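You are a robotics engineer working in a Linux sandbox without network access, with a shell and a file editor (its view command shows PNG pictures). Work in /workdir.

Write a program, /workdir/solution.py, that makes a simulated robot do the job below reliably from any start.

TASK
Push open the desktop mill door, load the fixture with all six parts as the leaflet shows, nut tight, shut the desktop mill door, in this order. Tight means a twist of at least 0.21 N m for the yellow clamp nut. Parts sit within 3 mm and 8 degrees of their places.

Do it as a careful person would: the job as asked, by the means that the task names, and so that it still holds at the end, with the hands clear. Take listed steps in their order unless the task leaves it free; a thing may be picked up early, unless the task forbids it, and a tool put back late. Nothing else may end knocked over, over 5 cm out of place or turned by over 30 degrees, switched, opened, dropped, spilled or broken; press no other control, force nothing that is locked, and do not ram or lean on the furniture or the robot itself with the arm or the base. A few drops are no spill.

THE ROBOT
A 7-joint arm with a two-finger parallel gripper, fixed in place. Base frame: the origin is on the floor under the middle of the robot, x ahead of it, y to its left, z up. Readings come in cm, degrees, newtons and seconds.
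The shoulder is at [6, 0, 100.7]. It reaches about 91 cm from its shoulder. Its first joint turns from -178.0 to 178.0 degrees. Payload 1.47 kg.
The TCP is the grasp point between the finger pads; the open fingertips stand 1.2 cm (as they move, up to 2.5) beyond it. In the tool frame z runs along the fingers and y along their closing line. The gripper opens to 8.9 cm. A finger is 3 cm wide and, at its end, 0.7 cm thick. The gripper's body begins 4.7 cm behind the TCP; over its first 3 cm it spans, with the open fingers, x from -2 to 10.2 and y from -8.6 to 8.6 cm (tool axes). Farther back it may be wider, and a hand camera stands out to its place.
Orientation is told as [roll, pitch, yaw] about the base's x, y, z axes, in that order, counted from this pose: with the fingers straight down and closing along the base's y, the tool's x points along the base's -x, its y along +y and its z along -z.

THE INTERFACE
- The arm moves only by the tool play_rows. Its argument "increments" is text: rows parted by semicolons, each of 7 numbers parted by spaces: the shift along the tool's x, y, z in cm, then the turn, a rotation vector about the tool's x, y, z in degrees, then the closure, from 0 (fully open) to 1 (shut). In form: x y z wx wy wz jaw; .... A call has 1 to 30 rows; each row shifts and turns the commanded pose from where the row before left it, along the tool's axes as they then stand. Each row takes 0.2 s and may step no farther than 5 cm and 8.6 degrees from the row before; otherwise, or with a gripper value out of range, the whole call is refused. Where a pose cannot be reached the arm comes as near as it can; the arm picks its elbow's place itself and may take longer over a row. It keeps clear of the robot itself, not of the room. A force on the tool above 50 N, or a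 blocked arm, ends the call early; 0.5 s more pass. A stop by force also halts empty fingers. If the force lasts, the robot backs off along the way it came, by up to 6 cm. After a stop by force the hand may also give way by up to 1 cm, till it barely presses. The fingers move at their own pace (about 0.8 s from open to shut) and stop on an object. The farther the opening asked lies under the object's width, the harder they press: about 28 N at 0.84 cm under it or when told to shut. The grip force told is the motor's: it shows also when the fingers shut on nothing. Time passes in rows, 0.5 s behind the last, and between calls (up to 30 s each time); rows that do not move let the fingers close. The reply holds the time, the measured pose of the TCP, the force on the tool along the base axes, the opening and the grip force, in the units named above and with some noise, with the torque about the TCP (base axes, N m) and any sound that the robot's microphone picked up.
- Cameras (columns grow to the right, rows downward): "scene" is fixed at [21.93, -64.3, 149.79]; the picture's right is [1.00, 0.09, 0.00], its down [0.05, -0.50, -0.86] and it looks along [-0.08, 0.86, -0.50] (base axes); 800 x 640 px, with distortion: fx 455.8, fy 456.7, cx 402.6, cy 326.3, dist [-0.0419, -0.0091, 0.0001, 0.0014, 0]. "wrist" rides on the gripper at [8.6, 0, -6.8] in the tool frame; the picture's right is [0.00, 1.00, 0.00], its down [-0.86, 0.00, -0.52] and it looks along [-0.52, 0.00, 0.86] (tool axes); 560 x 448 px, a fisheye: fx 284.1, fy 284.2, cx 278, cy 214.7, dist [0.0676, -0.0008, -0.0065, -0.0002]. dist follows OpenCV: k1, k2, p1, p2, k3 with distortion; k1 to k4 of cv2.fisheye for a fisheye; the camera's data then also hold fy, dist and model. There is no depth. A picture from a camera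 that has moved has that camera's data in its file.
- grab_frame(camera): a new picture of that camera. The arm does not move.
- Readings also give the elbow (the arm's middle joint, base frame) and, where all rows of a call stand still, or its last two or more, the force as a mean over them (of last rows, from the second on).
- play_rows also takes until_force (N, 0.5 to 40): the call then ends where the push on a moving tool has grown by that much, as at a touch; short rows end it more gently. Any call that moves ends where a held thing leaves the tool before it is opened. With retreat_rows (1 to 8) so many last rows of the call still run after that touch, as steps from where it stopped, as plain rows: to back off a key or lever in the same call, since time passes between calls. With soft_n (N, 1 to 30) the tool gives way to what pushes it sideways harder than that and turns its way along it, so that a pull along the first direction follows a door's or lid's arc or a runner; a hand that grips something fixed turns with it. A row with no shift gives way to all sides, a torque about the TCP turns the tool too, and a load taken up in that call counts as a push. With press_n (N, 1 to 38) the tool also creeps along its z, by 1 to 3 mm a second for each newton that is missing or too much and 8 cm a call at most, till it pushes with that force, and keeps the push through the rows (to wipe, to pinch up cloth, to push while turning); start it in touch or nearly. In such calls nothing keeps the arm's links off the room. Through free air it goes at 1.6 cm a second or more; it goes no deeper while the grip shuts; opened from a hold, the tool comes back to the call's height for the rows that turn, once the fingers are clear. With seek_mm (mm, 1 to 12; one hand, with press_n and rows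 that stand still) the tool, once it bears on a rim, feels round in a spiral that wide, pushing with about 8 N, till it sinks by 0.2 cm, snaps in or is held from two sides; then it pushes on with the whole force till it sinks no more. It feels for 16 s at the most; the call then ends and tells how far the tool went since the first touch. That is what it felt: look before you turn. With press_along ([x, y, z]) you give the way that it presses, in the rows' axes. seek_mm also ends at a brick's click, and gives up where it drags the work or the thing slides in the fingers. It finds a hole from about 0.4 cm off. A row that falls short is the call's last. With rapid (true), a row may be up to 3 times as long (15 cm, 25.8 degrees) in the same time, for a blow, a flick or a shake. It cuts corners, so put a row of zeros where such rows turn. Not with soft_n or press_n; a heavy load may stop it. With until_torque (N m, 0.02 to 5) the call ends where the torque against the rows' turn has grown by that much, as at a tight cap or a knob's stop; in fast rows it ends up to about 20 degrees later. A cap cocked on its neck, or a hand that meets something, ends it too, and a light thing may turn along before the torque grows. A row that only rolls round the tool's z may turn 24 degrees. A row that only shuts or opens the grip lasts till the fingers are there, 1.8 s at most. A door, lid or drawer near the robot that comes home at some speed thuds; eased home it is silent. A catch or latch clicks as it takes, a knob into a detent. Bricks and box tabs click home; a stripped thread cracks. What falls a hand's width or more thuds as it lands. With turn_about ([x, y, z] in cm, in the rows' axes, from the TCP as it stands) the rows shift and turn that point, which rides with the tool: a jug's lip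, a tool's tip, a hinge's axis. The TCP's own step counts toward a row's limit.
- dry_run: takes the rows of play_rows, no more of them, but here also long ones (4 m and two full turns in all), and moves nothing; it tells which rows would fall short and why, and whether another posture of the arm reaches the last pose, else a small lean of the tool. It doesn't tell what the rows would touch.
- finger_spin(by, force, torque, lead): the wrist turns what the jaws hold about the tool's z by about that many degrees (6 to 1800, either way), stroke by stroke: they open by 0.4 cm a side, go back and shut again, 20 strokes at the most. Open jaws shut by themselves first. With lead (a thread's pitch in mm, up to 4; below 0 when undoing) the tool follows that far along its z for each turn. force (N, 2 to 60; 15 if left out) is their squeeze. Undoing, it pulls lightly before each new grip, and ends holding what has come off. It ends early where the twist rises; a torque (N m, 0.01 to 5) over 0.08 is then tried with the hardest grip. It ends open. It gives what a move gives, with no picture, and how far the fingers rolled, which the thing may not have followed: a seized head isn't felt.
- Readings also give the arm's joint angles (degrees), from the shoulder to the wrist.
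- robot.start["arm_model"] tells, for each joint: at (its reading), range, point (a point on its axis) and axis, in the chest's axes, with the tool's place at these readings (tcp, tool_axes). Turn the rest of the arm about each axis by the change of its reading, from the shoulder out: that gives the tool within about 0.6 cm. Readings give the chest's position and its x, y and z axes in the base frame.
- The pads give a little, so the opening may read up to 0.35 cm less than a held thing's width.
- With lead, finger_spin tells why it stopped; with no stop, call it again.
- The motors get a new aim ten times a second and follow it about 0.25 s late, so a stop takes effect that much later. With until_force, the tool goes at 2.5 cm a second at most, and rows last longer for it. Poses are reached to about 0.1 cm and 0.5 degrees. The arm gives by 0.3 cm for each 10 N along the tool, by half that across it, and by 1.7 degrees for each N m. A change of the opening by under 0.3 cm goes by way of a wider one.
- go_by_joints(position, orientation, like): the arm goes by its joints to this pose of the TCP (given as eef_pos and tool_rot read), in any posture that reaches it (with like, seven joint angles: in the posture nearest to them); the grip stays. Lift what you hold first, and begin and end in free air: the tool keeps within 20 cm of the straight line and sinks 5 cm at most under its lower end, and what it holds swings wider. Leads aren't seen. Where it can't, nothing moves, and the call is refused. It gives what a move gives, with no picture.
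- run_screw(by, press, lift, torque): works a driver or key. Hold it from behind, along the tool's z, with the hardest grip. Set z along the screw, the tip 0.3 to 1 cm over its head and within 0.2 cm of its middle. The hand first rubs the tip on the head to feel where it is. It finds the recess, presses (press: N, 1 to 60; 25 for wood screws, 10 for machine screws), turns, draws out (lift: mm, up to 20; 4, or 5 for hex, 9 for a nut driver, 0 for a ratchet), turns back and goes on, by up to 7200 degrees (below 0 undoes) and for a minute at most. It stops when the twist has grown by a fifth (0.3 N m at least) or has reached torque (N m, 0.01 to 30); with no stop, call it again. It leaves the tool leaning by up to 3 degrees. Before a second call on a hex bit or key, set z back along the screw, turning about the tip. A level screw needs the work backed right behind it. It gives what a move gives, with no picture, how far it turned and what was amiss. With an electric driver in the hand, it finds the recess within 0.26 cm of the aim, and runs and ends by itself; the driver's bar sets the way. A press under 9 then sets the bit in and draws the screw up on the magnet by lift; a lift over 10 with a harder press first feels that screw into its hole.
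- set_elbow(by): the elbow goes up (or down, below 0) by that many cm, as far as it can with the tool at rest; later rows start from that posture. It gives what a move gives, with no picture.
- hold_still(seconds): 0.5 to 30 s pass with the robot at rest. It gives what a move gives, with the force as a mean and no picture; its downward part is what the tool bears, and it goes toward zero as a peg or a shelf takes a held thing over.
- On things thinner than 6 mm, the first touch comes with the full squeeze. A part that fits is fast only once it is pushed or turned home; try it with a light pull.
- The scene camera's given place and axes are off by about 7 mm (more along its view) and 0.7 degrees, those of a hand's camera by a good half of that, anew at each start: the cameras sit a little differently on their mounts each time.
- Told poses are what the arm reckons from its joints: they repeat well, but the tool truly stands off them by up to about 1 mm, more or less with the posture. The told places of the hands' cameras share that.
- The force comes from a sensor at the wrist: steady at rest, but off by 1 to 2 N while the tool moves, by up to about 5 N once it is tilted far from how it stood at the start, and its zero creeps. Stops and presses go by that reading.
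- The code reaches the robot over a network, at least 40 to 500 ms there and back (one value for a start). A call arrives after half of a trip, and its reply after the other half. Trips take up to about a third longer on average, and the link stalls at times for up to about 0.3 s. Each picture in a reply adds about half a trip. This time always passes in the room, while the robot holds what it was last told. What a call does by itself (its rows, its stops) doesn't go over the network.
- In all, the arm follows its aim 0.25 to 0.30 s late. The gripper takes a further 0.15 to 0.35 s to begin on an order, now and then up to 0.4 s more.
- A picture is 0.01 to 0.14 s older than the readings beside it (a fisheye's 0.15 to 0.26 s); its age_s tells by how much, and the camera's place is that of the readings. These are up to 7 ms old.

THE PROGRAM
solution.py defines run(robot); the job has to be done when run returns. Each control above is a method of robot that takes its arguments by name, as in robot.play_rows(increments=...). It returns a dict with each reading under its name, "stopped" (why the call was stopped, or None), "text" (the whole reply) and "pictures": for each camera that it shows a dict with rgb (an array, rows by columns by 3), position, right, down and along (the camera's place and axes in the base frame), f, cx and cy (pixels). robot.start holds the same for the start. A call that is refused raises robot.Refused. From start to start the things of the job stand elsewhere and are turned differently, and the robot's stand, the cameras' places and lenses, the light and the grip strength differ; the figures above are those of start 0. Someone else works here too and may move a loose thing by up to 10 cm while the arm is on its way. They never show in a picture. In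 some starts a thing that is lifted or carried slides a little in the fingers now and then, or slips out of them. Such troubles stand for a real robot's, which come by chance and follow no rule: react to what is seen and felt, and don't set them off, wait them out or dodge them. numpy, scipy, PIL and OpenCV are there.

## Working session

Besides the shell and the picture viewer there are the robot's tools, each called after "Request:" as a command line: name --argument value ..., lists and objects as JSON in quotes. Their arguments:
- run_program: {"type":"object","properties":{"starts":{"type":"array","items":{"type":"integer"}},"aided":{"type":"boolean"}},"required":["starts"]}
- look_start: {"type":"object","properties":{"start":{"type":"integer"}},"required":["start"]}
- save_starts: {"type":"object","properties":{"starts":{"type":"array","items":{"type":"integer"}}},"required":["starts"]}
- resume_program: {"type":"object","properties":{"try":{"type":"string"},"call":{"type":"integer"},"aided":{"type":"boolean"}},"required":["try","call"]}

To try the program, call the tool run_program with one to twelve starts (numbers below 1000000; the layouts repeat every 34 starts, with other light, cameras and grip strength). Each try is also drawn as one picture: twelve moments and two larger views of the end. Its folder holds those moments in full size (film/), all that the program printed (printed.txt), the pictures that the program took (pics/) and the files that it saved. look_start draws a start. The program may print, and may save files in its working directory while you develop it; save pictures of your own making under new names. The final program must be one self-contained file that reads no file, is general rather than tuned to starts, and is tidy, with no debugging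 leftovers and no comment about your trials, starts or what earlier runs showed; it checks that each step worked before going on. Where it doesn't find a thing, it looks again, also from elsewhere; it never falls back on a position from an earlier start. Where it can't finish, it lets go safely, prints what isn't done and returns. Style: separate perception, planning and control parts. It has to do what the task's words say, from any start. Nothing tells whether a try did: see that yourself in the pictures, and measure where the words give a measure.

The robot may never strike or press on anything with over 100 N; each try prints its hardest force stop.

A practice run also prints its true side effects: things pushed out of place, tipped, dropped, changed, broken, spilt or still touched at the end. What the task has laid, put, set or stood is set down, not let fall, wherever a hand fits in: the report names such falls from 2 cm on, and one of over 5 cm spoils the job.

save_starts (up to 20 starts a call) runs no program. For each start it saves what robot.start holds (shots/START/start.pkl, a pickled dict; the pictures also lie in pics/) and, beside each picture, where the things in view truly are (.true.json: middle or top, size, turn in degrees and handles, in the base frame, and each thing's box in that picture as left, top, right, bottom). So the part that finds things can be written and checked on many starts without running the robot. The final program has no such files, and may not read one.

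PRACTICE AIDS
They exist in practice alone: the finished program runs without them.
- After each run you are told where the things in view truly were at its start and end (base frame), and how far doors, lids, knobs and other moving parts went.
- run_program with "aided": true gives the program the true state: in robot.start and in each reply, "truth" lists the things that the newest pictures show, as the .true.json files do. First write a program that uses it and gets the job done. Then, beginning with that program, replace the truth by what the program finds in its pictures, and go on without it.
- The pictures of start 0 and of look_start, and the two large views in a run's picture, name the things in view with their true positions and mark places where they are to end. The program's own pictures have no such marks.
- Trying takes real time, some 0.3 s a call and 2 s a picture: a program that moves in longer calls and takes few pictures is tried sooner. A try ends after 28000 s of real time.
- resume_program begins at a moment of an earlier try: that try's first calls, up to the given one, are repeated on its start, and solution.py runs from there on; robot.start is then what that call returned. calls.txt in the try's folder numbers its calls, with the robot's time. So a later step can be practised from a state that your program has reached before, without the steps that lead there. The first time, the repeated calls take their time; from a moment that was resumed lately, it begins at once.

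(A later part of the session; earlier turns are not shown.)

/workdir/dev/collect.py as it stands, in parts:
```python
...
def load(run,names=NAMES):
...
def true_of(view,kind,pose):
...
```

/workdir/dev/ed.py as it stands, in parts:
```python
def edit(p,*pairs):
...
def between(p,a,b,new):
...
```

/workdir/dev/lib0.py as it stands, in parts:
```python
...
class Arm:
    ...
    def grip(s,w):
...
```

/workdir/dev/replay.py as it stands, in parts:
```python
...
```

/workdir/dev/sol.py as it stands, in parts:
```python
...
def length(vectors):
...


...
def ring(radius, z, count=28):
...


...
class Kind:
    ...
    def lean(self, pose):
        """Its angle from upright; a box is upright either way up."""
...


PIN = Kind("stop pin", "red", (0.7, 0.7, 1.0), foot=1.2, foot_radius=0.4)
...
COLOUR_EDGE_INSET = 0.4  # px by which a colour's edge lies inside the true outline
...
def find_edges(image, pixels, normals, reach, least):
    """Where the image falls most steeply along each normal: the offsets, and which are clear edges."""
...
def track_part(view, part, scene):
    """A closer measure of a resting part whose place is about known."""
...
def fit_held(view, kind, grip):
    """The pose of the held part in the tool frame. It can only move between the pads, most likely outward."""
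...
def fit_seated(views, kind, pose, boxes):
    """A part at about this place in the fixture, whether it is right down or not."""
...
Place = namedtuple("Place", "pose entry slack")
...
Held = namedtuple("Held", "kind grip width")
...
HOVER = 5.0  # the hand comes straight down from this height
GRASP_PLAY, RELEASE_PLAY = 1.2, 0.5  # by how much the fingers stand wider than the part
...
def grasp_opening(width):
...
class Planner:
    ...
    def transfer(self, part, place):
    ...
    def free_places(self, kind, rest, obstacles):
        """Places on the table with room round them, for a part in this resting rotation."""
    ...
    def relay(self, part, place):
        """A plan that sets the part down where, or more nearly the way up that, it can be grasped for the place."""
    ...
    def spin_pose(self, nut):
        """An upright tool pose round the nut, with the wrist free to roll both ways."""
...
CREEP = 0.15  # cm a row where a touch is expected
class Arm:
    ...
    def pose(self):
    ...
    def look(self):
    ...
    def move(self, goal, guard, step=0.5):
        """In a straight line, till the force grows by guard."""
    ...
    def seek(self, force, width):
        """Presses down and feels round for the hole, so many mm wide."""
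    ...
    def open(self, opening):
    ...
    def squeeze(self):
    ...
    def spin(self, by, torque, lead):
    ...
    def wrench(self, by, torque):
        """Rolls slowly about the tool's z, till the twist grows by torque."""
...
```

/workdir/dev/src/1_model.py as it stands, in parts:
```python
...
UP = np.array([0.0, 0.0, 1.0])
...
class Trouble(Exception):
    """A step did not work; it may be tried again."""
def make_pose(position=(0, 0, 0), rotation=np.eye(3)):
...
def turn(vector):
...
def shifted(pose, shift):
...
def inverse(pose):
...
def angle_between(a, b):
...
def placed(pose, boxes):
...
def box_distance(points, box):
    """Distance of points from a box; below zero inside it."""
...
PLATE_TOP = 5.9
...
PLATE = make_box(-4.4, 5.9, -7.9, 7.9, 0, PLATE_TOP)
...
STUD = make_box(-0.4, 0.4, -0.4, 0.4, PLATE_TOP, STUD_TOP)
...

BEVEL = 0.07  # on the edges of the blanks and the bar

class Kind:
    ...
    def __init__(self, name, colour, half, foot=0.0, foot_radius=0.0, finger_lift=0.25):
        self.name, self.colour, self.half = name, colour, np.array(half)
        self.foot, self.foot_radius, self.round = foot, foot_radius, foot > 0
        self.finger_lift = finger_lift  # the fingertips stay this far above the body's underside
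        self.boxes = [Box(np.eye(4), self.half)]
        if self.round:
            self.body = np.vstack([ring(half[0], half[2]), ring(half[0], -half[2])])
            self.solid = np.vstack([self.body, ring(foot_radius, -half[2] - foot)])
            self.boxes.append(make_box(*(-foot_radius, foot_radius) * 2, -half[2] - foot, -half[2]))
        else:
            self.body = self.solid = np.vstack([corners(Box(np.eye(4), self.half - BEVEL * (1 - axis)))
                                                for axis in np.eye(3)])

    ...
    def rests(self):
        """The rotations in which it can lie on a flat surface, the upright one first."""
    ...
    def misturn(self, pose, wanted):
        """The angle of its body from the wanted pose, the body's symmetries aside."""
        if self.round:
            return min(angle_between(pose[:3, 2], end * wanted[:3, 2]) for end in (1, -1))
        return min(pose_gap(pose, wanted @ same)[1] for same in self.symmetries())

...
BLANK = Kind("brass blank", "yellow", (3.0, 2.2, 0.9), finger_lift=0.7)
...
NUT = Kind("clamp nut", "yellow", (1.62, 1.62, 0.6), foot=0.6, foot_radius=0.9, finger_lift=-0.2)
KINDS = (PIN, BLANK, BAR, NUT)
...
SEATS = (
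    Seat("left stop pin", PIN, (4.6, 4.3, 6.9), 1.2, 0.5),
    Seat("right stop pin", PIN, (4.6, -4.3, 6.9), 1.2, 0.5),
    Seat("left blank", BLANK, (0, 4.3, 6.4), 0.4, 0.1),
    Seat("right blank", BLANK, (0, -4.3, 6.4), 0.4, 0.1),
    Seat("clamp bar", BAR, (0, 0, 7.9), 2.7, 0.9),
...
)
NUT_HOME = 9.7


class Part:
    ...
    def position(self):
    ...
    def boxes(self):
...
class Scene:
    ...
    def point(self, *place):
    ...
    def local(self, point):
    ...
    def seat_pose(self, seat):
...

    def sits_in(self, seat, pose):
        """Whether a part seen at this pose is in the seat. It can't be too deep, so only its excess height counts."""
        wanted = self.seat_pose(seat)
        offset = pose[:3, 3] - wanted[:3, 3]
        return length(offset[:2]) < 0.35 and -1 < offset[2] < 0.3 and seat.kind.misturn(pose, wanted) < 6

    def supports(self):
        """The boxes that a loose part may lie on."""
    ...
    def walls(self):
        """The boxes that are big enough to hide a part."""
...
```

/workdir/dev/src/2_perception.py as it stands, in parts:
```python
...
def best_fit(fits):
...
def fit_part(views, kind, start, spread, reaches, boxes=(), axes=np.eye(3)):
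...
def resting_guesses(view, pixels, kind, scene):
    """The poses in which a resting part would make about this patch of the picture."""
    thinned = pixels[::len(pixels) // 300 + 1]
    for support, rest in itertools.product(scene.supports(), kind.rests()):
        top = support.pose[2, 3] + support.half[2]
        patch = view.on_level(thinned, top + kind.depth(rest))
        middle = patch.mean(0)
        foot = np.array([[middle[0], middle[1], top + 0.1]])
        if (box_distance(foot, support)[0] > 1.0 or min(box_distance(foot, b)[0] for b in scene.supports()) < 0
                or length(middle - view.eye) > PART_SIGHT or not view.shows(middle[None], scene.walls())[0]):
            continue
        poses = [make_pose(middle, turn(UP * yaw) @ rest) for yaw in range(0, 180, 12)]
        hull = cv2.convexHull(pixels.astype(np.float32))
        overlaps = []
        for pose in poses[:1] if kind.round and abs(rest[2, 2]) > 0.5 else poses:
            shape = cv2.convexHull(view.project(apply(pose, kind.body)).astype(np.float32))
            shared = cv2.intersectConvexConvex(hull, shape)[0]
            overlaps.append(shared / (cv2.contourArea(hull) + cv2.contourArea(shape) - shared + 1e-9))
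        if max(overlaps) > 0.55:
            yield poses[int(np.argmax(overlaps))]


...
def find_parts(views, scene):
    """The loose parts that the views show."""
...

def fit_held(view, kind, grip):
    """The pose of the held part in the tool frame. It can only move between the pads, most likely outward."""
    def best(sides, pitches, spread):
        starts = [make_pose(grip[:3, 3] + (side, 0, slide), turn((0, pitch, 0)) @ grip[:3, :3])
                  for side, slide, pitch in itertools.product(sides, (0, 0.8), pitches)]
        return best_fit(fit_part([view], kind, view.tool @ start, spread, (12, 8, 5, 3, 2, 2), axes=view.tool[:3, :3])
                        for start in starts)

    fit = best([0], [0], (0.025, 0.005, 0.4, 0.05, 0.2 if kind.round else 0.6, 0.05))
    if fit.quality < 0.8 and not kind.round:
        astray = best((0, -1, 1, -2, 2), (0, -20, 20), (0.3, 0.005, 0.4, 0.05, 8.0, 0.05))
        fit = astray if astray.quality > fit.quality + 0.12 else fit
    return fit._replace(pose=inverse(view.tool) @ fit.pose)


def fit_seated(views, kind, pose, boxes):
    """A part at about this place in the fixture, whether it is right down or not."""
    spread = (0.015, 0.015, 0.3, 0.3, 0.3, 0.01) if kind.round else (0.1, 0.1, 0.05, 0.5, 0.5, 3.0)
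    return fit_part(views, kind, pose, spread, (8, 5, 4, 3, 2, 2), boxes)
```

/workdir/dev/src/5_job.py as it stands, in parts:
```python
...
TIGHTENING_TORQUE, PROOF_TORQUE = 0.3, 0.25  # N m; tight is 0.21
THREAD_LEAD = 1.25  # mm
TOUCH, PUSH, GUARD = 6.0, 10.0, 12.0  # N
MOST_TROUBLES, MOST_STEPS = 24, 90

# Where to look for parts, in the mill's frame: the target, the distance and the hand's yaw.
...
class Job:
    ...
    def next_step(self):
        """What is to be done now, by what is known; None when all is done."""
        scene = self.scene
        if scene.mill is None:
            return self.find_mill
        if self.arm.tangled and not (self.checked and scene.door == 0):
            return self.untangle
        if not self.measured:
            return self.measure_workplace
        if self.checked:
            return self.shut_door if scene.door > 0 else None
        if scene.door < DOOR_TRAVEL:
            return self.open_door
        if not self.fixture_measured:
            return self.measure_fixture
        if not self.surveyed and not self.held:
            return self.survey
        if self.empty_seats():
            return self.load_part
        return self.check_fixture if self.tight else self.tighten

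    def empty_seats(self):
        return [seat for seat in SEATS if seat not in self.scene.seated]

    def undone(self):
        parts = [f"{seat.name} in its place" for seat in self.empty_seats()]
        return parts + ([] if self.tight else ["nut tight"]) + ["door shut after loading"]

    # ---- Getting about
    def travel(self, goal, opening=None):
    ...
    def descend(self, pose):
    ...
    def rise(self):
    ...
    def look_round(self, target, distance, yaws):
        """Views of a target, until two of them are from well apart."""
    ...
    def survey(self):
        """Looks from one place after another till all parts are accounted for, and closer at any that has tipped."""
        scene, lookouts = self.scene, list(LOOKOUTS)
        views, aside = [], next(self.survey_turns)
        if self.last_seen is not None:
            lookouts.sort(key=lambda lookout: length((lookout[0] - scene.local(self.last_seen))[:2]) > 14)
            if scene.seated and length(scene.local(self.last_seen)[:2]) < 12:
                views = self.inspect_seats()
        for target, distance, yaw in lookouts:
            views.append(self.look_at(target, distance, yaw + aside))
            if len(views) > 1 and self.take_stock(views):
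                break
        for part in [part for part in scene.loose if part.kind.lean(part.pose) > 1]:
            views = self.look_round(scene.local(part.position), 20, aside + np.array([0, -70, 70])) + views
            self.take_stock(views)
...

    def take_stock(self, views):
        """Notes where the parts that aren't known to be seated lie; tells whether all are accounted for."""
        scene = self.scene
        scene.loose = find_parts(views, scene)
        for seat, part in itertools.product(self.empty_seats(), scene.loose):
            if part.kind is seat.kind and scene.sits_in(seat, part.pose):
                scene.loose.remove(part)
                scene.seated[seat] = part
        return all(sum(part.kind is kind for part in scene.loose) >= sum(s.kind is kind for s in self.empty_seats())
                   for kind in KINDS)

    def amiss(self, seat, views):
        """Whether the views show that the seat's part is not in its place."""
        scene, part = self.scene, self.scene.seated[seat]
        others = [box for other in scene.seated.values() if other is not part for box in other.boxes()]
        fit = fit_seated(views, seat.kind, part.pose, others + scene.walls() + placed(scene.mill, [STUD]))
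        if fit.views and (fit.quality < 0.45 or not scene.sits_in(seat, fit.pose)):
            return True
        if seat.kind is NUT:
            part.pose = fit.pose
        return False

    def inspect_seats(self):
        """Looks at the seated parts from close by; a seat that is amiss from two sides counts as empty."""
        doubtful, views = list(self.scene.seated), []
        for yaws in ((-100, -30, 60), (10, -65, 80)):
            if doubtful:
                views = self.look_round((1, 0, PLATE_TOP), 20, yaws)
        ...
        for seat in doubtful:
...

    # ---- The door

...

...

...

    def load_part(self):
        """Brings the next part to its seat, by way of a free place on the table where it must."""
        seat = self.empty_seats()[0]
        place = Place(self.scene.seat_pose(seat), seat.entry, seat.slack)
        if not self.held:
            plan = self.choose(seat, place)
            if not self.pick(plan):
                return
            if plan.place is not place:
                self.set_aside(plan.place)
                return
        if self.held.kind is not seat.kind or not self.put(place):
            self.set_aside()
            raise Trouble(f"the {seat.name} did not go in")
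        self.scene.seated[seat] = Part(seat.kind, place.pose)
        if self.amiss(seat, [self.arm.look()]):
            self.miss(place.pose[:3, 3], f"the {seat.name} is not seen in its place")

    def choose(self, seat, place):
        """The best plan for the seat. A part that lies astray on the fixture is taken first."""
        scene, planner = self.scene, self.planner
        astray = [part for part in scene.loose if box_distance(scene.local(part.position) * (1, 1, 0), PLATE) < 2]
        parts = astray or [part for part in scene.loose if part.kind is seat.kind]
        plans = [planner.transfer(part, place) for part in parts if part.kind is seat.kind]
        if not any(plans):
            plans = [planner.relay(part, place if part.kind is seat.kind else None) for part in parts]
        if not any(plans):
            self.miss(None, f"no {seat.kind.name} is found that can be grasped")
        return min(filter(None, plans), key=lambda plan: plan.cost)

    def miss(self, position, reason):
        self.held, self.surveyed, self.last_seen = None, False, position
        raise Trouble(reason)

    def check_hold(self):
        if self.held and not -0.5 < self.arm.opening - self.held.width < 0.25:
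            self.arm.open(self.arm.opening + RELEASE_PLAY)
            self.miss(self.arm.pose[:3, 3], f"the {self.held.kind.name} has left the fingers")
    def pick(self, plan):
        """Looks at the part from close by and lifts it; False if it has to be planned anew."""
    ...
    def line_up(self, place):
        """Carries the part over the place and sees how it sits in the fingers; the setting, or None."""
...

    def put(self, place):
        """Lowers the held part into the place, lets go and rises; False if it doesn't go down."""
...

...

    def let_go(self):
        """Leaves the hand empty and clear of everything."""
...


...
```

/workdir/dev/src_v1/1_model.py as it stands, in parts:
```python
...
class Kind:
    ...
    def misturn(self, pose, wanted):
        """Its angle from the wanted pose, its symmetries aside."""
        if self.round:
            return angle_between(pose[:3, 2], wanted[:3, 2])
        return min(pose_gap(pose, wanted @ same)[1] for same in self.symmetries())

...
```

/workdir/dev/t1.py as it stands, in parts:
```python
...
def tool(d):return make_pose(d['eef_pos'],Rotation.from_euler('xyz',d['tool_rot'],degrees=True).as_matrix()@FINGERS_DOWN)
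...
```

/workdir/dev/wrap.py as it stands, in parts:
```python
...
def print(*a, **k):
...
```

```bash
cd /workdir/dev; export OMP_NUM_THREADS=1 OPENBLAS_NUM_THREADS=1; cat > t21.py <<'E'
from collect import *
import sol as S,glob,collections
from sol import *
np.set_printoptions(precision=2,suppress=True,linewidth=200)
def mk(fn):
    def colour_edges(colour):
        def finder(view,pixels,normals,reach):
            key=(colour,id(fn));c=view.__dict__.setdefault('_c',{})
            if key not in c:c[key]=fn(view.purity[colour])
            rough,found=find_edges(c[key],pixels,normals,reach,0.04)
            fine,sharp=find_edges(view.chroma[colour],pixels+rough[:,None]*normals,normals,1.25,2.0)
            return rough+np.where(sharp,fine+COLOUR_EDGE_INSET,0.0),found
        return finder
    return colour_edges
V={'old':lambda p:np.minimum(p,.9),'tanh.5':lambda p:.8*np.tanh(p/.5),'tanh.33':lambda p:.7*np.tanh(np.maximum(p,0)/.33)}
R=collections.defaultdict(list)
for d in sorted(glob.glob('/workdir/runs/01[2347]*/fits.pkl')):
    r=d.split('/')[-2]
    for n,i,a in load(r,('fit_held','track_part','fit_seated')):
        if r=='017_start97' and i>292:continue
        for name,fn in V.items():
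            S.colour_edges=mk(fn)
            if n=='fit_held':v,kind,g=a;f=fit_held(*a);P=v.tool@f.pose;tag=n
            elif n=='track_part':v=a[0];kind=a[1].kind;f=track_part(*a);P=f.pose;tag=n
            else:
                if not a[0]:continue
                v=a[0][-1];kind=a[1];f=fit_seated(*a);P=f.pose;tag=n+str(min(len(a[0]),2))
                if not f.views or length(v.eye-P[:3,3])>24:continue
            t=true_of(v,kind,P)
            if t is None or length(P[:3,3]-t[0])>3:continue
            R[tag,kind.name,name].append((r,i,f.quality,*(v.tool[:3,:3].T@(P[:3,3]-t[0])),kind.lean(P)-min(t[1]['tilt'],180-t[1]['tilt'])))
pickle.dump(dict(R),open('t21.pkl','wb'))
for k in sorted(R):
    A=np.array([x[2:] for x in R[k]]);e=length(A[:,1:4]);w=e.argmax()
    print(*k,len(A),'q %.2f min %.2f'%(A[:,0].mean(),A[:,0].min()),'mean',A[:,1:4].mean(0),'sd',A[:,1:4].std(0),'max %.2f'%e[w],R[k][w][:2],'lean %.1f'%np.abs(A[:,4]).max())
E
time python t21.py
```

```text
fit_held brass blank old 86 q 0.99 min 0.88 mean [0.01 0.   0.01] sd [0.06 0.04 0.06] max 0.25 ('013_start15', 157) lean 4.1
fit_held brass blank tanh.33 86 q 0.99 min 0.89 mean [ 0.03  0.   -0.01] sd [0.06 0.04 0.06] max 0.22 ('017_start82', 116) lean 3.3
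fit_held brass blank tanh.5 86 q 0.99 min 0.89 mean [ 0.02  0.   -0.  ] sd [0.06 0.04 0.06] max 0.22 ('013_start15', 157) lean 3.8
fit_held clamp bar old 39 q 0.89 min 0.72 mean [ 0.   -0.01  0.01] sd [0.05 0.04 0.06] max 0.20 ('014_start55', 221) lean 1.4
fit_held clamp bar tanh.33 39 q 0.56 min 0.42 mean [ 0.07 -0.   -0.13] sd [0.24 0.04 0.56] max 2.41 ('014_start53', 170) lean 43.9
fit_held clamp bar tanh.5 39 q 0.65 min 0.47 mean [ 0.01 -0.    0.03] sd [0.06 0.04 0.12] max 0.58 ('017_start82', 166) lean 1.8
fit_held clamp nut old 39 q 0.90 min 0.76 mean [-0.01 -0.02  0.03] sd [0.07 0.05 0.06] max 0.21 ('014_start50', 189) lean 1.0
fit_held clamp nut tanh.33 39 q 0.86 min 0.75 mean [-0.   -0.02  0.02] sd [0.07 0.05 0.06] max 0.21 ('014_start50', 189) lean 0.9
fit_held clamp nut tanh.5 39 q 0.89 min 0.73 mean [-0.01 -0.02  0.03] sd [0.07 0.05 0.06] max 0.21 ('014_start50', 189) lean 0.9
fit_held stop pin old 80 q 0.80 min 0.57 mean [0.05 0.   0.05] sd [0.06 0.05 0.05] max 0.24 ('014_start50', 61) lean 1.0
fit_held stop pin tanh.33 80 q 0.72 min 0.34 mean [0.05 0.   0.05] sd [0.06 0.05 0.05] max 0.24 ('014_start50', 61) lean 0.9
fit_held stop pin tanh.5 80 q 0.76 min 0.37 mean [0.05 0.   0.05] sd [0.06 0.05 0.05] max 0.23 ('014_start50', 84) lean 0.9
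fit_seated1 brass blank old 79 q 0.98 min 0.86 mean [-0.06 -0.    0.03] sd [0.07 0.05 0.04] max 0.41 ('017_start97', 222) lean 2.9
fit_seated1 brass blank tanh.33 79 q 0.98 min 0.88 mean [-0.05 -0.    0.02] sd [0.07 0.04 0.04] max 0.34 ('017_start97', 222) lean 3.0
fit_seated1 brass blank tanh.5 79 q 0.98 min 0.86 mean [-0.06 -0.    0.03] sd [0.07 0.04 0.04] max 0.41 ('017_start97', 222) lean 2.9
fit_seated1 clamp bar old 39 q 0.99 min 0.95 mean [ 0.01 -0.01  0.  ] sd [0.05 0.04 0.04] max 0.18 ('014_start50', 170) lean 2.9
fit_seated1 clamp bar tanh.33 39 q 0.92 min 0.83 mean [ 0.   -0.01  0.01] sd [0.06 0.04 0.05] max 0.19 ('014_start50', 170) lean 3.1
fit_seated1 clamp bar tanh.5 39 q 0.97 min 0.92 mean [ 0.01 -0.01  0.  ] sd [0.05 0.04 0.04] max 0.19 ('014_start50', 170) lean 2.9
fit_seated1 clamp nut old 39 q 1.00 min 0.98 mean [ 0.03 -0.02 -0.01] sd [0.05 0.04 0.05] max 0.18 ('014_start61', 215) lean 0.2
fit_seated1 clamp nut tanh.33 39 q 0.95 min 0.89 mean [ 0.03 -0.02 -0.02] sd [0.05 0.04 0.04] max 0.16 ('014_start53', 198) lean 0.2
fit_seated1 clamp nut tanh.5 39 q 0.97 min 0.89 mean [ 0.03 -0.02 -0.01] sd [0.05 0.04 0.05] max 0.18 ('014_start61', 215) lean 0.1
fit_seated1 stop pin old 80 q 0.99 min 0.85 mean [ 0.03 -0.01  0.07] sd [0.05 0.05 0.06] max 0.28 ('013_start11', 77) lean 0.2
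fit_seated1 stop pin tanh.33 80 q 0.99 min 0.91 mean [ 0.03 -0.01  0.07] sd [0.05 0.05 0.06] max 0.28 ('013_start11', 77) lean 0.2
fit_seated1 stop pin tanh.5 80 q 1.00 min 0.91 mean [ 0.03 -0.01  0.07] sd [0.05 0.05 0.06] max 0.28 ('013_start11', 77) lean 0.2
fit_seated2 brass blank old 79 q 0.95 min 0.87 mean [-0.    0.   -0.06] sd [0.05 0.04 0.08] max 0.22 ('014_start53', 216) lean 1.9
fit_seated2 brass blank tanh.33 79 q 0.99 min 0.94 mean [-0.   -0.   -0.01] sd [0.05 0.04 0.09] max 0.22 ('013_start20', 215) lean 1.5
fit_seated2 brass blank tanh.5 79 q 0.98 min 0.91 mean [-0.   -0.   -0.05] sd [0.05 0.04 0.08] max 0.22 ('014_start53', 216) lean 2.0
fit_seated2 clamp bar old 40 q 0.99 min 0.93 mean [ 0.01 -0.02 -0.02] sd [0.05 0.04 0.08] max 0.20 ('017_start86', 233) lean 1.8
fit_seated2 clamp bar tanh.33 40 q 0.94 min 0.85 mean [ 0.01 -0.02 -0.02] sd [0.05 0.05 0.08] max 0.20 ('017_start86', 233) lean 1.8
fit_seated2 clamp bar tanh.5 40 q 0.99 min 0.93 mean [ 0.01 -0.02 -0.02] sd [0.05 0.04 0.08] max 0.20 ('017_start86', 233) lean 1.8
fit_seated2 clamp nut old 39 q 0.97 min 0.93 mean [ 0.   -0.01  0.06] sd [0.04 0.04 0.08] max 0.26 ('013_start20', 215) lean 0.2
fit_seated2 clamp nut tanh.33 39 q 0.85 min 0.78 mean [ 0.02 -0.   -0.03] sd [0.04 0.04 0.07] max 0.18 ('013_start20', 215) lean 0.3
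fit_seated2 clamp nut tanh.5 39 q 0.90 min 0.86 mean [ 0.   -0.01  0.05] sd [0.04 0.04 0.08] max 0.27 ('013_start20', 215) lean 0.2
fit_seated2 stop pin old 80 q 0.96 min 0.87 mean [ 0.01 -0.01  0.07] sd [0.05 0.05 0.07] max 0.28 ('013_start11', 215) lean 0.3
fit_seated2 stop pin tanh.33 80 q 0.99 min 0.94 mean [ 0.01 -0.01  0.07] sd [0.05 0.05 0.07] max 0.28 ('013_start11', 215) lean 0.3
fit_seated2 stop pin tanh.5 80 q 0.99 min 0.94 mean [ 0.01 -0.01  0.07] sd [0.05 0.05 0.07] max 0.28 ('013_start11', 215) lean 0.3
track_part brass blank old 90 q 1.00 min 0.97 mean [-0. -0.  0.] sd [0.05 0.04 0.01] max 0.16 ('017_start82', 129) lean 0.0
track_part brass blank tanh.33 90 q 1.00 min 0.96 mean [-0. -0.  0.] sd [0.05 0.05 0.01] max 0.16 ('017_start82', 129) lean 0.0
track_part brass blank tanh.5 91 q 0.99 min 0.09 mean [0.02 0.02 0.  ] sd [0.17 0.16 0.01] max 2.10 ('013_start10', 91) lean 0.0
track_part clamp bar old 42 q 1.00 min 0.86 mean [-0.   -0.02 -0.  ] sd [0.06 0.05 0.01] max 0.27 ('014_start55', 208) lean 0.0
track_part clamp bar tanh.33 42 q 1.00 min 0.88 mean [-0.   -0.01  0.  ] sd [0.04 0.05 0.01] max 0.12 ('017_start87', 153) lean 0.0
track_part clamp bar tanh.5 42 q 1.00 min 0.88 mean [ 0.   -0.02 -0.  ] sd [0.05 0.05 0.01] max 0.15 ('014_start53', 158) lean 0.0
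track_part clamp nut old 39 q 1.00 min 0.97 mean [ 0.01 -0.02  0.  ] sd [0.07 0.05 0.01] max 0.22 ('017_start86', 198) lean 0.0
track_part clamp nut tanh.33 39 q 1.00 min 0.95 mean [ 0.01 -0.03  0.  ] sd [0.07 0.05 0.01] max 0.22 ('017_start86', 198) lean 0.0
track_part clamp nut tanh.5 39 q 1.00 min 1.00 mean [ 0.01 -0.03  0.  ] sd [0.07 0.05 0.01] max 0.22 ('017_start86', 198) lean 0.0
track_part stop pin old 85 q 1.00 min 0.94 mean [ 0.08 -0.02 -0.  ] sd [0.07 0.05 0.01] max 0.33 ('017_start86', 54) lean 0.0
track_part stop pin tanh.33 85 q 1.00 min 0.95 mean [ 0.06 -0.02 -0.  ] sd [0.07 0.05 0.01] max 0.33 ('017_start86', 54) lean 0.0
track_part stop pin tanh.5 85 q 1.00 min 0.97 mean [ 0.07 -0.02 -0.  ] sd [0.07 0.05 0.01] max 0.33 ('017_start86', 54) lean 0.0
real	1m26.928s
user	1m23.152s
sys	0m3.345s
```

```bash
cd /workdir; python - <<'E'
import glob,re,numpy as np,collections
np.set_printoptions(precision=2,suppress=True,linewidth=200)
D=collections.defaultdict(list);H=collections.defaultdict(list)
for f in sorted(glob.glob('runs/01[23457]*/log.txt')):
    T=open(f).read().split('\n');kind=None
    for j,l in enumerate(T):
        m=re.search(r'fit_seated (.*) q([\d.]+) n(\d) \[(.*?)\] \[(.*?)\]',l)
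        if m and m.group(3) in '12' and 'start97' not in f and '015' not in f:
            k=j
            while 'PIC' not in T[k]:k-=1
            if 'survey' in T[k]:continue
            D[m.group(1),m.group(3)].append(np.array(m.group(4).split(),float))
        m=re.search(r'track_part (.*) q',l)
        if m:kind=m.group(1)
        if re.match(r'\d+ t\d+ put/move',l) and re.match(r'\d+ t\d+ put/move',T[j-1]):
            z=lambda l:float(re.search(r'\[(.*?)\]',l).group(1).split()[2])
            H[kind].append(z(l)-z(T[j-1])+.6+{'stop pin':1.2,'brass blank':.4,'clamp bar':2.7,'clamp nut':.8}[kind])
for k in sorted(D):
    A=np.array(D[k]);B=A.copy();B[:,2]=np.maximum(B[:,2],0)
    print(k,len(A),'xy',np.sort(np.hypot(A[:,0],A[:,1]))[-4:],'z',np.sort(A[:,2])[[0,1,-3,-2,-1]],'all',np.sort(np.linalg.norm(B,axis=1))[-4:])
for k in H:print(k,np.sort(H[k]))
E
```

```text
('brass blank', '1') 70 xy [0.16 0.17 0.19 0.23] z [-0.11 -0.1   0.03  0.03  0.04] all [0.16 0.17 0.19 0.23]
('brass blank', '2') 70 xy [0.12 0.12 0.14 0.15] z [-0.11 -0.1   0.18  0.19  0.19] all [0.19 0.2  0.2  0.2 ]
('clamp bar', '1') 35 xy [0.09 0.1  0.11 0.14] z [-0.15 -0.06  0.05  0.05  0.06] all [0.1  0.1  0.11 0.14]
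('clamp bar', '2') 35 xy [0.09 0.09 0.1  0.1 ] z [-0.14 -0.13  0.11  0.11  0.16] all [0.13 0.13 0.13 0.19]
('clamp nut', '1') 35 xy [0.04 0.05 0.05 0.05] z [-0.17 -0.08  0.07  0.09  0.09] all [0.07 0.07 0.09 0.1 ]
('clamp nut', '2') 35 xy [0.06 0.06 0.07 0.09] z [-0.25 -0.19  0.03  0.05  0.08] all [0.06 0.07 0.08 0.09]
('stop pin', '1') 70 xy [0.05 0.05 0.05 0.06] z [-0.26 -0.24  0.01  0.02  0.02] all [0.05 0.05 0.05 0.06]
('stop pin', '2') 70 xy [0.05 0.05 0.06 0.07] z [-0.25 -0.24  0.04  0.04  0.06] all [0.05 0.06 0.07 0.07]
stop pin [-0.12 -0.09 -0.08 -0.08 -0.07 -0.06 -0.06 -0.05 -0.05 -0.05 -0.05 -0.05 -0.04 -0.03 -0.03 -0.02 -0.02 -0.02 -0.01 -0.01 -0.   -0.   -0.   -0.    0.01  0.01  0.01  0.01  0.02  0.02  0.02  0.02  0.03
  0.03  0.03  0.03  0.03  0.04  0.04  0.05  0.05  0.05  0.06  0.06  0.08  0.08  0.08  0.1   0.13  0.15  0.96  0.97  0.98  0.99  1.02  1.04  1.05  1.05  1.06  1.06  1.07  1.07  1.07  1.08  1.08  1.08
  1.09  1.09  1.1   1.1   1.1   1.1   1.1   1.12  1.12  1.13  1.14  1.14  1.14  1.14  1.14  1.15  1.16  1.17  1.2   1.2   1.21  1.21  1.24]
brass blank [-0.14 -0.09 -0.08 -0.08 -0.07 -0.05 -0.05 -0.05 -0.04 -0.04 -0.03 -0.03 -0.03 -0.03 -0.03 -0.03 -0.02 -0.02 -0.01 -0.01 -0.01 -0.01  0.    0.    0.    0.    0.    0.    0.    0.01  0.01  0.01  0.01
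  0.01  0.02  0.02  0.02  0.02  0.02  0.02  0.02  0.02  0.03  0.03  0.03  0.04  0.04  0.04  0.05  0.05  0.05  0.05  0.05  0.05  0.05  0.05  0.05  0.06  0.06  0.06  0.06  0.07  0.07  0.08  0.08  0.08
  0.08  0.09  0.09  0.09  0.09  0.1   0.15  0.15  0.16  0.18  0.19  0.19  0.2   0.22  0.22  0.39  0.4 ]
clamp bar [-0.03 -0.02 -0.02 -0.02  0.03  0.04  0.08  0.13  0.19  0.27  0.28  0.29  0.3   0.31  0.36  0.37  0.38  0.4   0.4   0.4   0.41  0.42  0.42  0.42  0.43  0.44  0.44  0.44  0.45  0.46  0.46  0.47  0.48
  0.5   0.51  0.51  0.53  0.53  0.55  0.68  2.73]
clamp nut [-0.08 -0.05 -0.02 -0.02 -0.02 -0.02 -0.01 -0.01 -0.01 -0.   -0.    0.01  0.01  0.01  0.01  0.03  0.03  0.04  0.04  0.04  0.04  0.05  0.05  0.06  0.07  0.08  0.09  0.1   0.11  0.11  0.12  0.13  0.14
  0.55  0.8   0.81  0.82  1.04  1.2 ]
```

```bash
cd /workdir/dev; export OMP_NUM_THREADS=1 OPENBLAS_NUM_THREADS=1; cat > t22.py <<'E'
from collect import *
import sol as S,glob,collections
from sol import *
np.set_printoptions(precision=2,suppress=True,linewidth=200)
def body(t,b):return np.vstack([ring(.7-t,1),ring(.7,1-t),ring(.7,-1+b),ring(.7-b,-1)])
V={'0':body(0,0),'.07both':body(.07,.07),'.07top':body(.07,0),'.15top':body(.15,0),'.15both':body(.15,.15)}
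R=collections.defaultdict(list)
for d in sorted(glob.glob('/workdir/runs/01[347]*/fits.pkl')):
    r=d.split('/')[-2]
    for n,i,a in load(r,('track_part','fit_seated')):
        for name,b in V.items():
            PIN.body=b
            if n=='track_part':
                v=a[0];kind=a[1].kind
                if kind is not PIN:continue
                f=track_part(*a);P=f.pose;tag=n
            else:
                if not a[0] or a[1] is not PIN:continue
                v=a[0][-1];kind=a[1];f=fit_seated(*a);P=f.pose;tag=n+str(min(len(a[0]),2))
                if not f.views or length(v.eye-P[:3,3])>24:continue
            t=true_of(v,kind,P)
            if t is None or length(P[:3,3]-t[0])>3:continue
            R[tag,name].append((r,i,f.quality,*(v.tool[:3,:3].T@(P[:3,3]-t[0]))))
for k in sorted(R):
    A=np.array([x[2:] for x in R[k]]);e=length(A[:,1:4]);w=e.argmax()
    print(*k,len(A),'q %.2f min %.2f'%(A[:,0].mean(),A[:,0].min()),'mean',A[:,1:4].mean(0).round(3).tolist(),'sd',A[:,1:4].std(0).round(3).tolist(),'max %.2f'%e[w])
E
time python t22.py
```

```text
fit_seated1 .07both 72 q 0.98 min 0.82 mean [0.034, -0.011, 0.045] sd [0.049, 0.048, 0.063] max 0.25
fit_seated1 .07top 72 q 0.99 min 0.82 mean [0.03, -0.011, 0.023] sd [0.048, 0.048, 0.063] max 0.24
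fit_seated1 .15both 72 q 0.96 min 0.81 mean [0.034, -0.011, 0.004] sd [0.048, 0.047, 0.065] max 0.23
fit_seated1 .15top 72 q 0.98 min 0.82 mean [0.03, -0.011, -0.031] sd [0.048, 0.048, 0.062] max 0.23
fit_seated1 0 72 q 0.99 min 0.85 mean [0.029, -0.01, 0.068] sd [0.049, 0.048, 0.063] max 0.28
fit_seated2 .07both 84 q 0.95 min 0.85 mean [0.012, -0.012, 0.034] sd [0.044, 0.044, 0.084] max 0.25
fit_seated2 .07top 84 q 0.96 min 0.87 mean [0.011, -0.012, 0.01] sd [0.044, 0.044, 0.085] max 0.23
fit_seated2 .15both 84 q 0.95 min 0.84 mean [0.013, -0.012, -0.002] sd [0.044, 0.043, 0.084] max 0.21
fit_seated2 .15top 84 q 0.95 min 0.85 mean [0.012, -0.011, -0.041] sd [0.044, 0.044, 0.084] max 0.23
fit_seated2 0 84 q 0.96 min 0.87 mean [0.012, -0.012, 0.054] sd [0.045, 0.044, 0.084] max 0.28
track_part .07both 77 q 1.00 min 0.94 mean [0.071, -0.019, -0.004] sd [0.07, 0.047, 0.011] max 0.32
track_part .07top 77 q 1.00 min 0.94 mean [0.051, -0.019, -0.002] sd [0.07, 0.047, 0.009] max 0.31
track_part .15both 77 q 0.99 min 0.84 mean [0.052, -0.02, -0.003] sd [0.071, 0.047, 0.009] max 0.30
track_part .15top 77 q 1.00 min 0.92 mean [0.017, -0.02, 0.0] sd [0.07, 0.047, 0.008] max 0.28
track_part 0 77 q 1.00 min 0.94 mean [0.08, -0.019, -0.004] sd [0.07, 0.047, 0.011] max 0.33
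real	0m29.090s
user	0m26.911s
sys	0m1.944s
```

```bash
cd /workdir/dev; cat > p.py <<'E'
from ed import *
edit('1_model.py',
('BEVEL = 0.07  # on the edges of the blanks and the bar','BEVEL = 0.07  # on the parts\' edges'),
('''            self.body = np.vstack([ring(half[0], half[2]), ring(half[0], -half[2])])
''','''            radius, _, top = half
            self.body = np.vstack([ring(radius - BEVEL, top), ring(radius, top - BEVEL), ring(radius, -top)])
'''),
('''        return length(offset[:2]) < 0.35 and -1 < offset[2] < 0.3 and seat.kind.misturn(pose, wanted) < 6
''','''        offset[2] -= np.clip(offset[2], -1.0, 0.0)
        return length(offset) < 0.29 and seat.kind.misturn(pose, wanted) < 6
'''),
('''        """The angle of its body from the wanted pose, the body's symmetries aside."""
        if self.round:
            return min(angle_between(pose[:3, 2], end * wanted[:3, 2]) for end in (1, -1))
''','''        """Its angle from the wanted pose, its symmetries aside."""
        if self.round:
            return angle_between(pose[:3, 2], wanted[:3, 2])
'''),
('''NUT_HOME = 9.7
''','''BAR_SEAT, NUT_SEAT = SEATS[-2:]
NUT_HOME = 9.7  # its height when it is screwed down
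'''),
('''    def sits_in(self, seat, pose):''','''    def empty_seats(self):
        return [seat for seat in SEATS if seat not in self.seated]

    def fill(self, seat):
        self.seated[seat] = Part(seat.kind, self.seat_pose(seat))

    def sits_in(self, seat, pose):'''))
edit('2_perception.py',
('''        if (box_distance(foot, support)[0] > 1.0 or min(box_distance(foot, b)[0] for b in scene.supports()) < 0
''','''        if (box_distance(foot, support)[0] > max(1.0, 0.55 * kind.half.max())
                or min(box_distance(foot, other)[0] for other in scene.supports()) < 0
'''))
between('2_perception.py','def fit_held(view, kind, grip):','def fit_seated','''def fit_held(view, kind, grip):
    """The pose of the held part in the tool frame. It can only move between the pads, most likely along them."""
    def best(sides, slides, pitches, spread, reaches):
        starts = [make_pose(grip[:3, 3] + (side, 0, slide), turn((0, pitch, 0)) @ grip[:3, :3])
                  for side, slide, pitch in itertools.product(sides, slides, pitches)]
        return best_fit(fit_part([view], kind, view.tool @ start, spread, reaches, axes=view.tool[:3, :3])
                        for start in starts)

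    sliding, wide = (0.025, 0.005, 0.4, 0.05, 0.2, 0.05), (12, 8, 5, 3, 2, 2)
    fit = best([0], [0], [0], sliding, (3, 2, 2))
    slid = best([0], (0, 0.8), [0], sliding, wide)
    fit = slid if slid.quality > fit.quality + 0.03 else fit
    if fit.quality < 0.8 and not kind.round:
        astray = best((0, -1, 1, -2, 2), (0, 0.8), (0, -20, 20), (0.3, 0.005, 0.4, 0.05, 8.0, 0.05), wide)
        fit = astray if astray.quality > fit.quality + 0.12 else fit
    return fit._replace(pose=inverse(view.tool) @ fit.pose)


''')
s=open('src/5_job.py').read()
s=s.replace('''    def empty_seats(self):
        return [seat for seat in SEATS if seat not in self.scene.seated]

''','').replace('self.empty_seats()','self.scene.empty_seats()');open('src/5_job.py','w').write(s)
edit('5_job.py',
('''        if self.scene.empty_seats():
            return self.load_part
''','''        if NUT_SEAT in scene.seated and any(seat.kind is not PIN for seat in scene.empty_seats()):
            return self.take_nut_off
        if scene.empty_seats():
            return self.load_part
'''),
('''MOST_TROUBLES, MOST_STEPS = 24, 90
''','''SEATED_PLAY = 0.27  # a part that is felt higher than this over its place stands on a rim
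NUDGES = [(x, y, 0) for y in (0, -0.2, 0.2) for x in (0, -0.22, 0.22, -0.44, 0.44)]
MOST_TROUBLES, MOST_STEPS = 24, 90
'''),
('''            if scene.seated and length(scene.local(self.last_seen)[:2]) < 12:
                views = self.inspect_seats()
''','''            if length(scene.local(self.last_seen)[:2]) < 12:
                for seat in scene.empty_seats()[:1]:  # the part may have fallen into its seat
                    scene.fill(seat)
                views = self.inspect_seats()
'''))
between('5_job.py','    def take_stock(self, views):','    # ---- The door','''    def take_stock(self, views):
        """Notes where the loose parts lie; tells whether there is one for each empty seat."""
        self.scene.loose = find_parts(views, self.scene)
        found, wanted = [part.kind for part in self.scene.loose], [seat.kind for seat in self.scene.empty_seats()]
        return all(found.count(kind) >= wanted.count(kind) for kind in KINDS)

    def seen_seated(self, seat, views):
        scene, part = self.scene, self.scene.seated[seat]
        others = [box for other in scene.seated.values() if other is not part for box in other.boxes()]
        fit = fit_seated(views, seat.kind, part.pose, others + scene.walls() + placed(scene.mill, [STUD]))
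        seen = fit.quality > 0.6 and scene.sits_in(seat, fit.pose)
        if seen and seat.kind is NUT:
            part.pose = fit.pose
        return seen

    def inspect_seats(self):
        """Looks at the fixture from close by. A seat whose part isn't seen in it, from any side, counts as empty."""
        doubtful, views = list(self.scene.seated), []
        for yaws in ((-100, -30, 60), (10, -65, 80)):
            if doubtful:
                views = self.look_round((1, 0, PLATE_TOP), 20, yaws)
                doubtful = [seat for seat in doubtful if not self.seen_seated(seat, views)]
        for seat in doubtful:
            del self.scene.seated[seat]
        return views

''')
between('5_job.py','    def load_part(self):','    def miss(self','''    def load_part(self):
        """Brings the next part to its seat, by way of a free place on the table where it must."""
        scene, seat = self.scene, self.scene.empty_seats()[0]
        place = Place(scene.seat_pose(seat), seat.entry, seat.slack)
        if seat.kind is BLANK and BAR_SEAT in scene.seated:
            scene.loose.append(scene.seated.pop(BAR_SEAT))
        if not self.held:
            plan = self.choose(seat, place)
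            if not self.pick(plan):
                return
            if plan.place is not place:
                self.set_aside(plan.place)
                return
        if self.held.kind is not seat.kind or not self.insert(place):
            self.set_aside()
            raise Trouble(f"the {seat.name} could not be put in")
        scene.fill(seat)
        self.release()
        if seat.kind is BLANK or not self.seen_seated(seat, [self.arm.look()]):
            self.inspect_seats()  # it takes two views to tell a blank on its pocket's rim
        if seat not in scene.seated:
            self.miss(place.pose[:3, 3], f"the {seat.name} is not seen in its place")

    def choose(self, seat, place):
        """The best plan for the seat. Parts that lie astray on the fixture are taken first, from the top."""
        scene, planner = self.scene, self.planner
        astray = [part for part in scene.loose if box_distance(scene.local(part.position) * (1, 1, 0), PLATE) < 2]
        parts = (sorted(astray, key=lambda part: part.position[2])[-1:]
                 or [part for part in scene.loose if part.kind is seat.kind])
        plans = [planner.transfer(part, place) for part in parts if part.kind is seat.kind]
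        if not any(plans):
            plans = [planner.relay(part, place if part.kind is seat.kind else None) for part in parts]
        if not any(plans):
            self.miss(None, f"no {seat.kind.name} is found that can be grasped")
        return min(filter(None, plans), key=lambda plan: plan.cost)

''')
between('5_job.py','    def put(self, place):','    def let_go(self):','''    def lower(self, pose, place, guard):
        """Feels its way down to the pose; tells how far over it the hand has stopped."""
        self.arm.move(shifted(pose, (place.entry + 0.6) * UP), TOUCH)
        self.arm.move(shifted(pose, -0.5 * UP), guard, CREEP)
        self.check_hold()
        return self.arm.pose[2, 3] - pose[2, 3]

    def insert(self, place):
        """Lowers the held part into its seat; False if it doesn't go down."""
        for spiral in (3.5, 6.0):
            setting = self.line_up(place)
            if not setting:
                return False
            play = setting.rise + SEATED_PLAY
            if self.held.kind is BLANK:  # rubbed on the rim it would tip in the fingers, so it is only tapped on it
                for nudge in NUDGES @ self.scene.mill[:3, :3].T:
                    if self.lower(shifted(setting.pose, nudge), place, TOUCH) < play:
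                        break
            elif self.lower(setting.pose, place, TOUCH) > play:
                self.arm.seek(PUSH, spiral)
                self.check_hold()
            if self.arm.pose[2, 3] - setting.pose[2, 3] < play:
                return True
            self.rise()
        self.planner.failures.append(setting.pose)
        return False

    def release(self):
        width, self.held = self.held.width, None
        self.arm.open(width + RELEASE_PLAY)
        self.rise()

    def set_aside(self, first_choice=None):
        """Sets the held part down on the table."""
        kind, obstacles = self.held.kind, self.scene.obstacles()
        others = (place for rest in kind.rests() for place in self.planner.free_places(kind, rest, obstacles))
        for place in itertools.chain([first_choice] if first_choice else [], others):
            setting = self.line_up(place)
            if not setting:
                continue
            excess = self.lower(setting.pose, place, TOUCH / 2) - setting.rise
            if excess > 0.6:
                self.surveyed = False
            if excess < 1.8:
                self.scene.loose.append(Part(kind, place.pose))
                self.release()
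                return
            self.rise()
        raise Trouble(f"no place to set the {kind.name} down")

    # ---- The nut

    def reach_nut(self):
        """Brings the open fingers round the nut on its stud; tells how they would hold it."""
        nut, width = self.scene.seated[NUT_SEAT], 2 * NUT.half[0]
        grasp = self.planner.spin_pose(nut)
        self.travel(shifted(grasp, HOVER * UP), grasp_opening(width))
        self.descend(grasp)
        return Held(NUT, inverse(grasp) @ nut.pose, width)

    def tighten(self):
        """Runs the nut down till the twist rises, then feels with a slow turn that it bears the twist asked."""
        arm, nut, hold = self.arm, self.scene.seated[NUT_SEAT], self.reach_nut()
        if any(arm.spin(1800, TIGHTENING_TORQUE, THREAD_LEAD) for _ in range(4)):
            arm.squeeze()
            self.tight = "torque" in (arm.wrench(6, PROOF_TORQUE) or "")
            arm.open(grasp_opening(hold.width))
        nut.pose = self.scene.mill @ make_pose(UP * NUT_HOME)
        self.rise()
        if not self.tight:
            self.miss(nut.position, "the nut is not tight")

    def take_nut_off(self):
        """Undoes the nut, so that a part under it can be put right."""
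        arm, hold = self.arm, self.reach_nut()
        self.tight = False
        any(arm.spin(-1800, 3 * TIGHTENING_TORQUE, -THREAD_LEAD) for _ in range(4))
        if arm.opening > hold.width + 0.25:
            self.rise()
            self.miss(arm.pose[:3, 3], "the nut did not come off")
        arm.squeeze()
        self.held = hold
        del self.scene.seated[NUT_SEAT]
        self.rise()
        self.set_aside()

    def check_fixture(self):
        scene = self.scene
        self.inspect_seats()
        if scene.empty_seats() or scene.local(scene.seated[NUT_SEAT].position)[2] > NUT_HOME + 0.3:
            self.tight = False
            self.miss(scene.point(0, 0, 0), "the fixture is not as the leaflet shows")
        self.checked = True

''')
E
python p.py; sed -i 's/self.empty_seats()/self.scene.empty_seats()/' drop.py; ./build.sh; cd dev 2>/dev/null; export OMP_NUM_THREADS=1 OPENBLAS_NUM_THREADS=1; python t12.py 012 013 014 017
```

```text
012_start0 188 brass blank true slide [-0.02 -0.02  0.45] down [-0.   -0.01  1.  ] q1.00 err [0.02 0.02 0.02] lean 1.0 2
012_start8 121 brass blank true slide [-0.04  0.02  0.42] down [0. 0. 1.] q0.89 err [ 0.09 -0.02 -0.1 ] lean 1.0 4
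012_start8 168 clamp bar true slide [ 0.1  -0.03  0.03] down [0.34 0.   0.94] q0.96 err [-0.02  0.03  0.01] lean 0.4 3
013_start11 97 stop pin true slide [-0.13  0.02  0.29] down [0.18 0.   0.98] q0.81 err [ 0.12 -0.02 -0.04] lean 0.3 1
013_start11 144 brass blank true slide [0.08 0.06 0.75] down [0. 0. 1.] q0.97 err [-0.09 -0.06  0.08] lean 1.2 3
013_start11 169 clamp bar true slide [ 0.03 -0.06  0.15] down [-0.17  0.    0.99] q0.92 err [-0.05  0.06 -0.1 ] lean 0.6 3
013_start15 119 brass blank true slide [-0.03  0.03  0.35] down [ 0.01 -0.    1.  ] q0.99 err [ 0.03 -0.03 -0.07] lean 0.2 1
013_start15 157 brass blank true slide [0.08 0.04 0.47] down [-0.86  0.    0.5 ] q0.93 err [-0.11 -0.05  0.19] lean 0.4 0
013_start15 167 brass blank true slide [-0.05 -0.06 -0.23] down [ 0.41 -0.    0.91] q0.93 err [0.03 0.06 0.2 ] lean 89.8 84
013_start15 187 brass blank true slide [ 0.04  0.03 -0.01] down [0.5  0.   0.86] q0.94 err [-0.01 -0.03 -0.01] lean 0.3 180
013_start4 168 clamp bar true slide [ 0.03 -0.01  0.29] down [-0.  0.  1.] q0.94 err [-0.02  0.01 -0.05] lean 0.2 0
013_start6 183 brass blank true slide [0.01 0.03 0.78] down [ 0.01 -0.    1.  ] q0.99 err [-0.01 -0.03  0.02] lean 0.7 2
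014_start50 61 stop pin true slide [-0.19  0.08 -0.1 ] down [-0. -0.  1.] q0.86 err [ 0.17 -0.08  0.11] lean 0.1 0
014_start50 84 stop pin true slide [-0.15  0.01 -0.11] down [ 0.17 -0.01  0.99] q0.94 err [ 0.13 -0.01  0.17] lean 0.3 0
014_start51 154 brass blank true slide [-0.02 -0.    0.48] down [ 0. -0.  1.] q0.99 err [ 0.01 -0.    0.06] lean 1.2 2
014_start52 125 brass blank true slide [-0.06  0.    0.43] down [ 0. -0.  1.] q0.97 err [ 0.04 -0.   -0.03] lean 1.0 2
014_start52 174 clamp bar true slide [-0.   -0.    0.26] down [-0.    0.01  1.  ] q0.87 err [ 0.05 -0.    0.01] lean 0.4 0
014_start52 197 clamp nut true slide [ 0.02  0.01 -0.37] down [ 0.01 -0.    1.  ] q0.87 err [-0.04 -0.02 -0.05] lean 0.5 0
014_start55 177 brass blank true slide [-0.02 -0.06  0.52] down [-0.   -0.01  1.  ] q0.99 err [ 0.05  0.06 -0.07] lean 0.8 2
014_start55 221 clamp bar true slide [ 0.29 -0.07  0.2 ] down [-0. -0.  1.] q0.82 err [-0.11  0.07  0.27] lean 0.5 2
014_start56 107 brass blank true slide [ 0.06 -0.04  0.47] down [0.18 0.   0.98] q1.00 err [-0.02  0.04  0.05] lean 1.0 2
014_start61 96 stop pin true slide [-0.23 -0.01  0.06] down [ 0.18 -0.    0.98] q0.75 err [0.21 0.01 0.01] lean 0.2 0
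014_start61 121 brass blank true slide [-0.12  0.1  -0.08] down [ 0. -0.  1.] q1.00 err [ 0.11 -0.1   0.14] lean 0.4 0
017_start82 116 brass blank true slide [ 0.06 -0.03 -0.08] down [-0.  0.  1.] q0.97 err [-0.09  0.04  0.19] lean 0.2 0
017_start86 67 stop pin true slide [-0.2   0.11  0.01] down [0. 0. 1.] q0.59 err [ 0.19 -0.1   0.  ] lean 0.2 0
017_start87 140 brass blank true slide [-0.07  0.04  0.34] down [ 0. -0.  1.] q0.99 err [ 0.06 -0.05  0.06] lean 1.0 2
017_start97 215 brass blank true slide [ 0.04  0.07 -0.02] down [-0.18  0.01  0.98] q0.89 err [-0.34 -0.07  0.21] lean 3.4 0
017_start97 240 clamp bar true slide [ 0.02 -0.    0.37] down [0. 0. 1.] q0.93 err [ 0.03  0.   -0.08] lean 0.5 0
017_start97 262 clamp nut true slide [ 0.04 -0.03 -0.44] down [0.01 0.   1.  ] q0.76 err [-0.04  0.03 -0.08] lean 0.6 0
```

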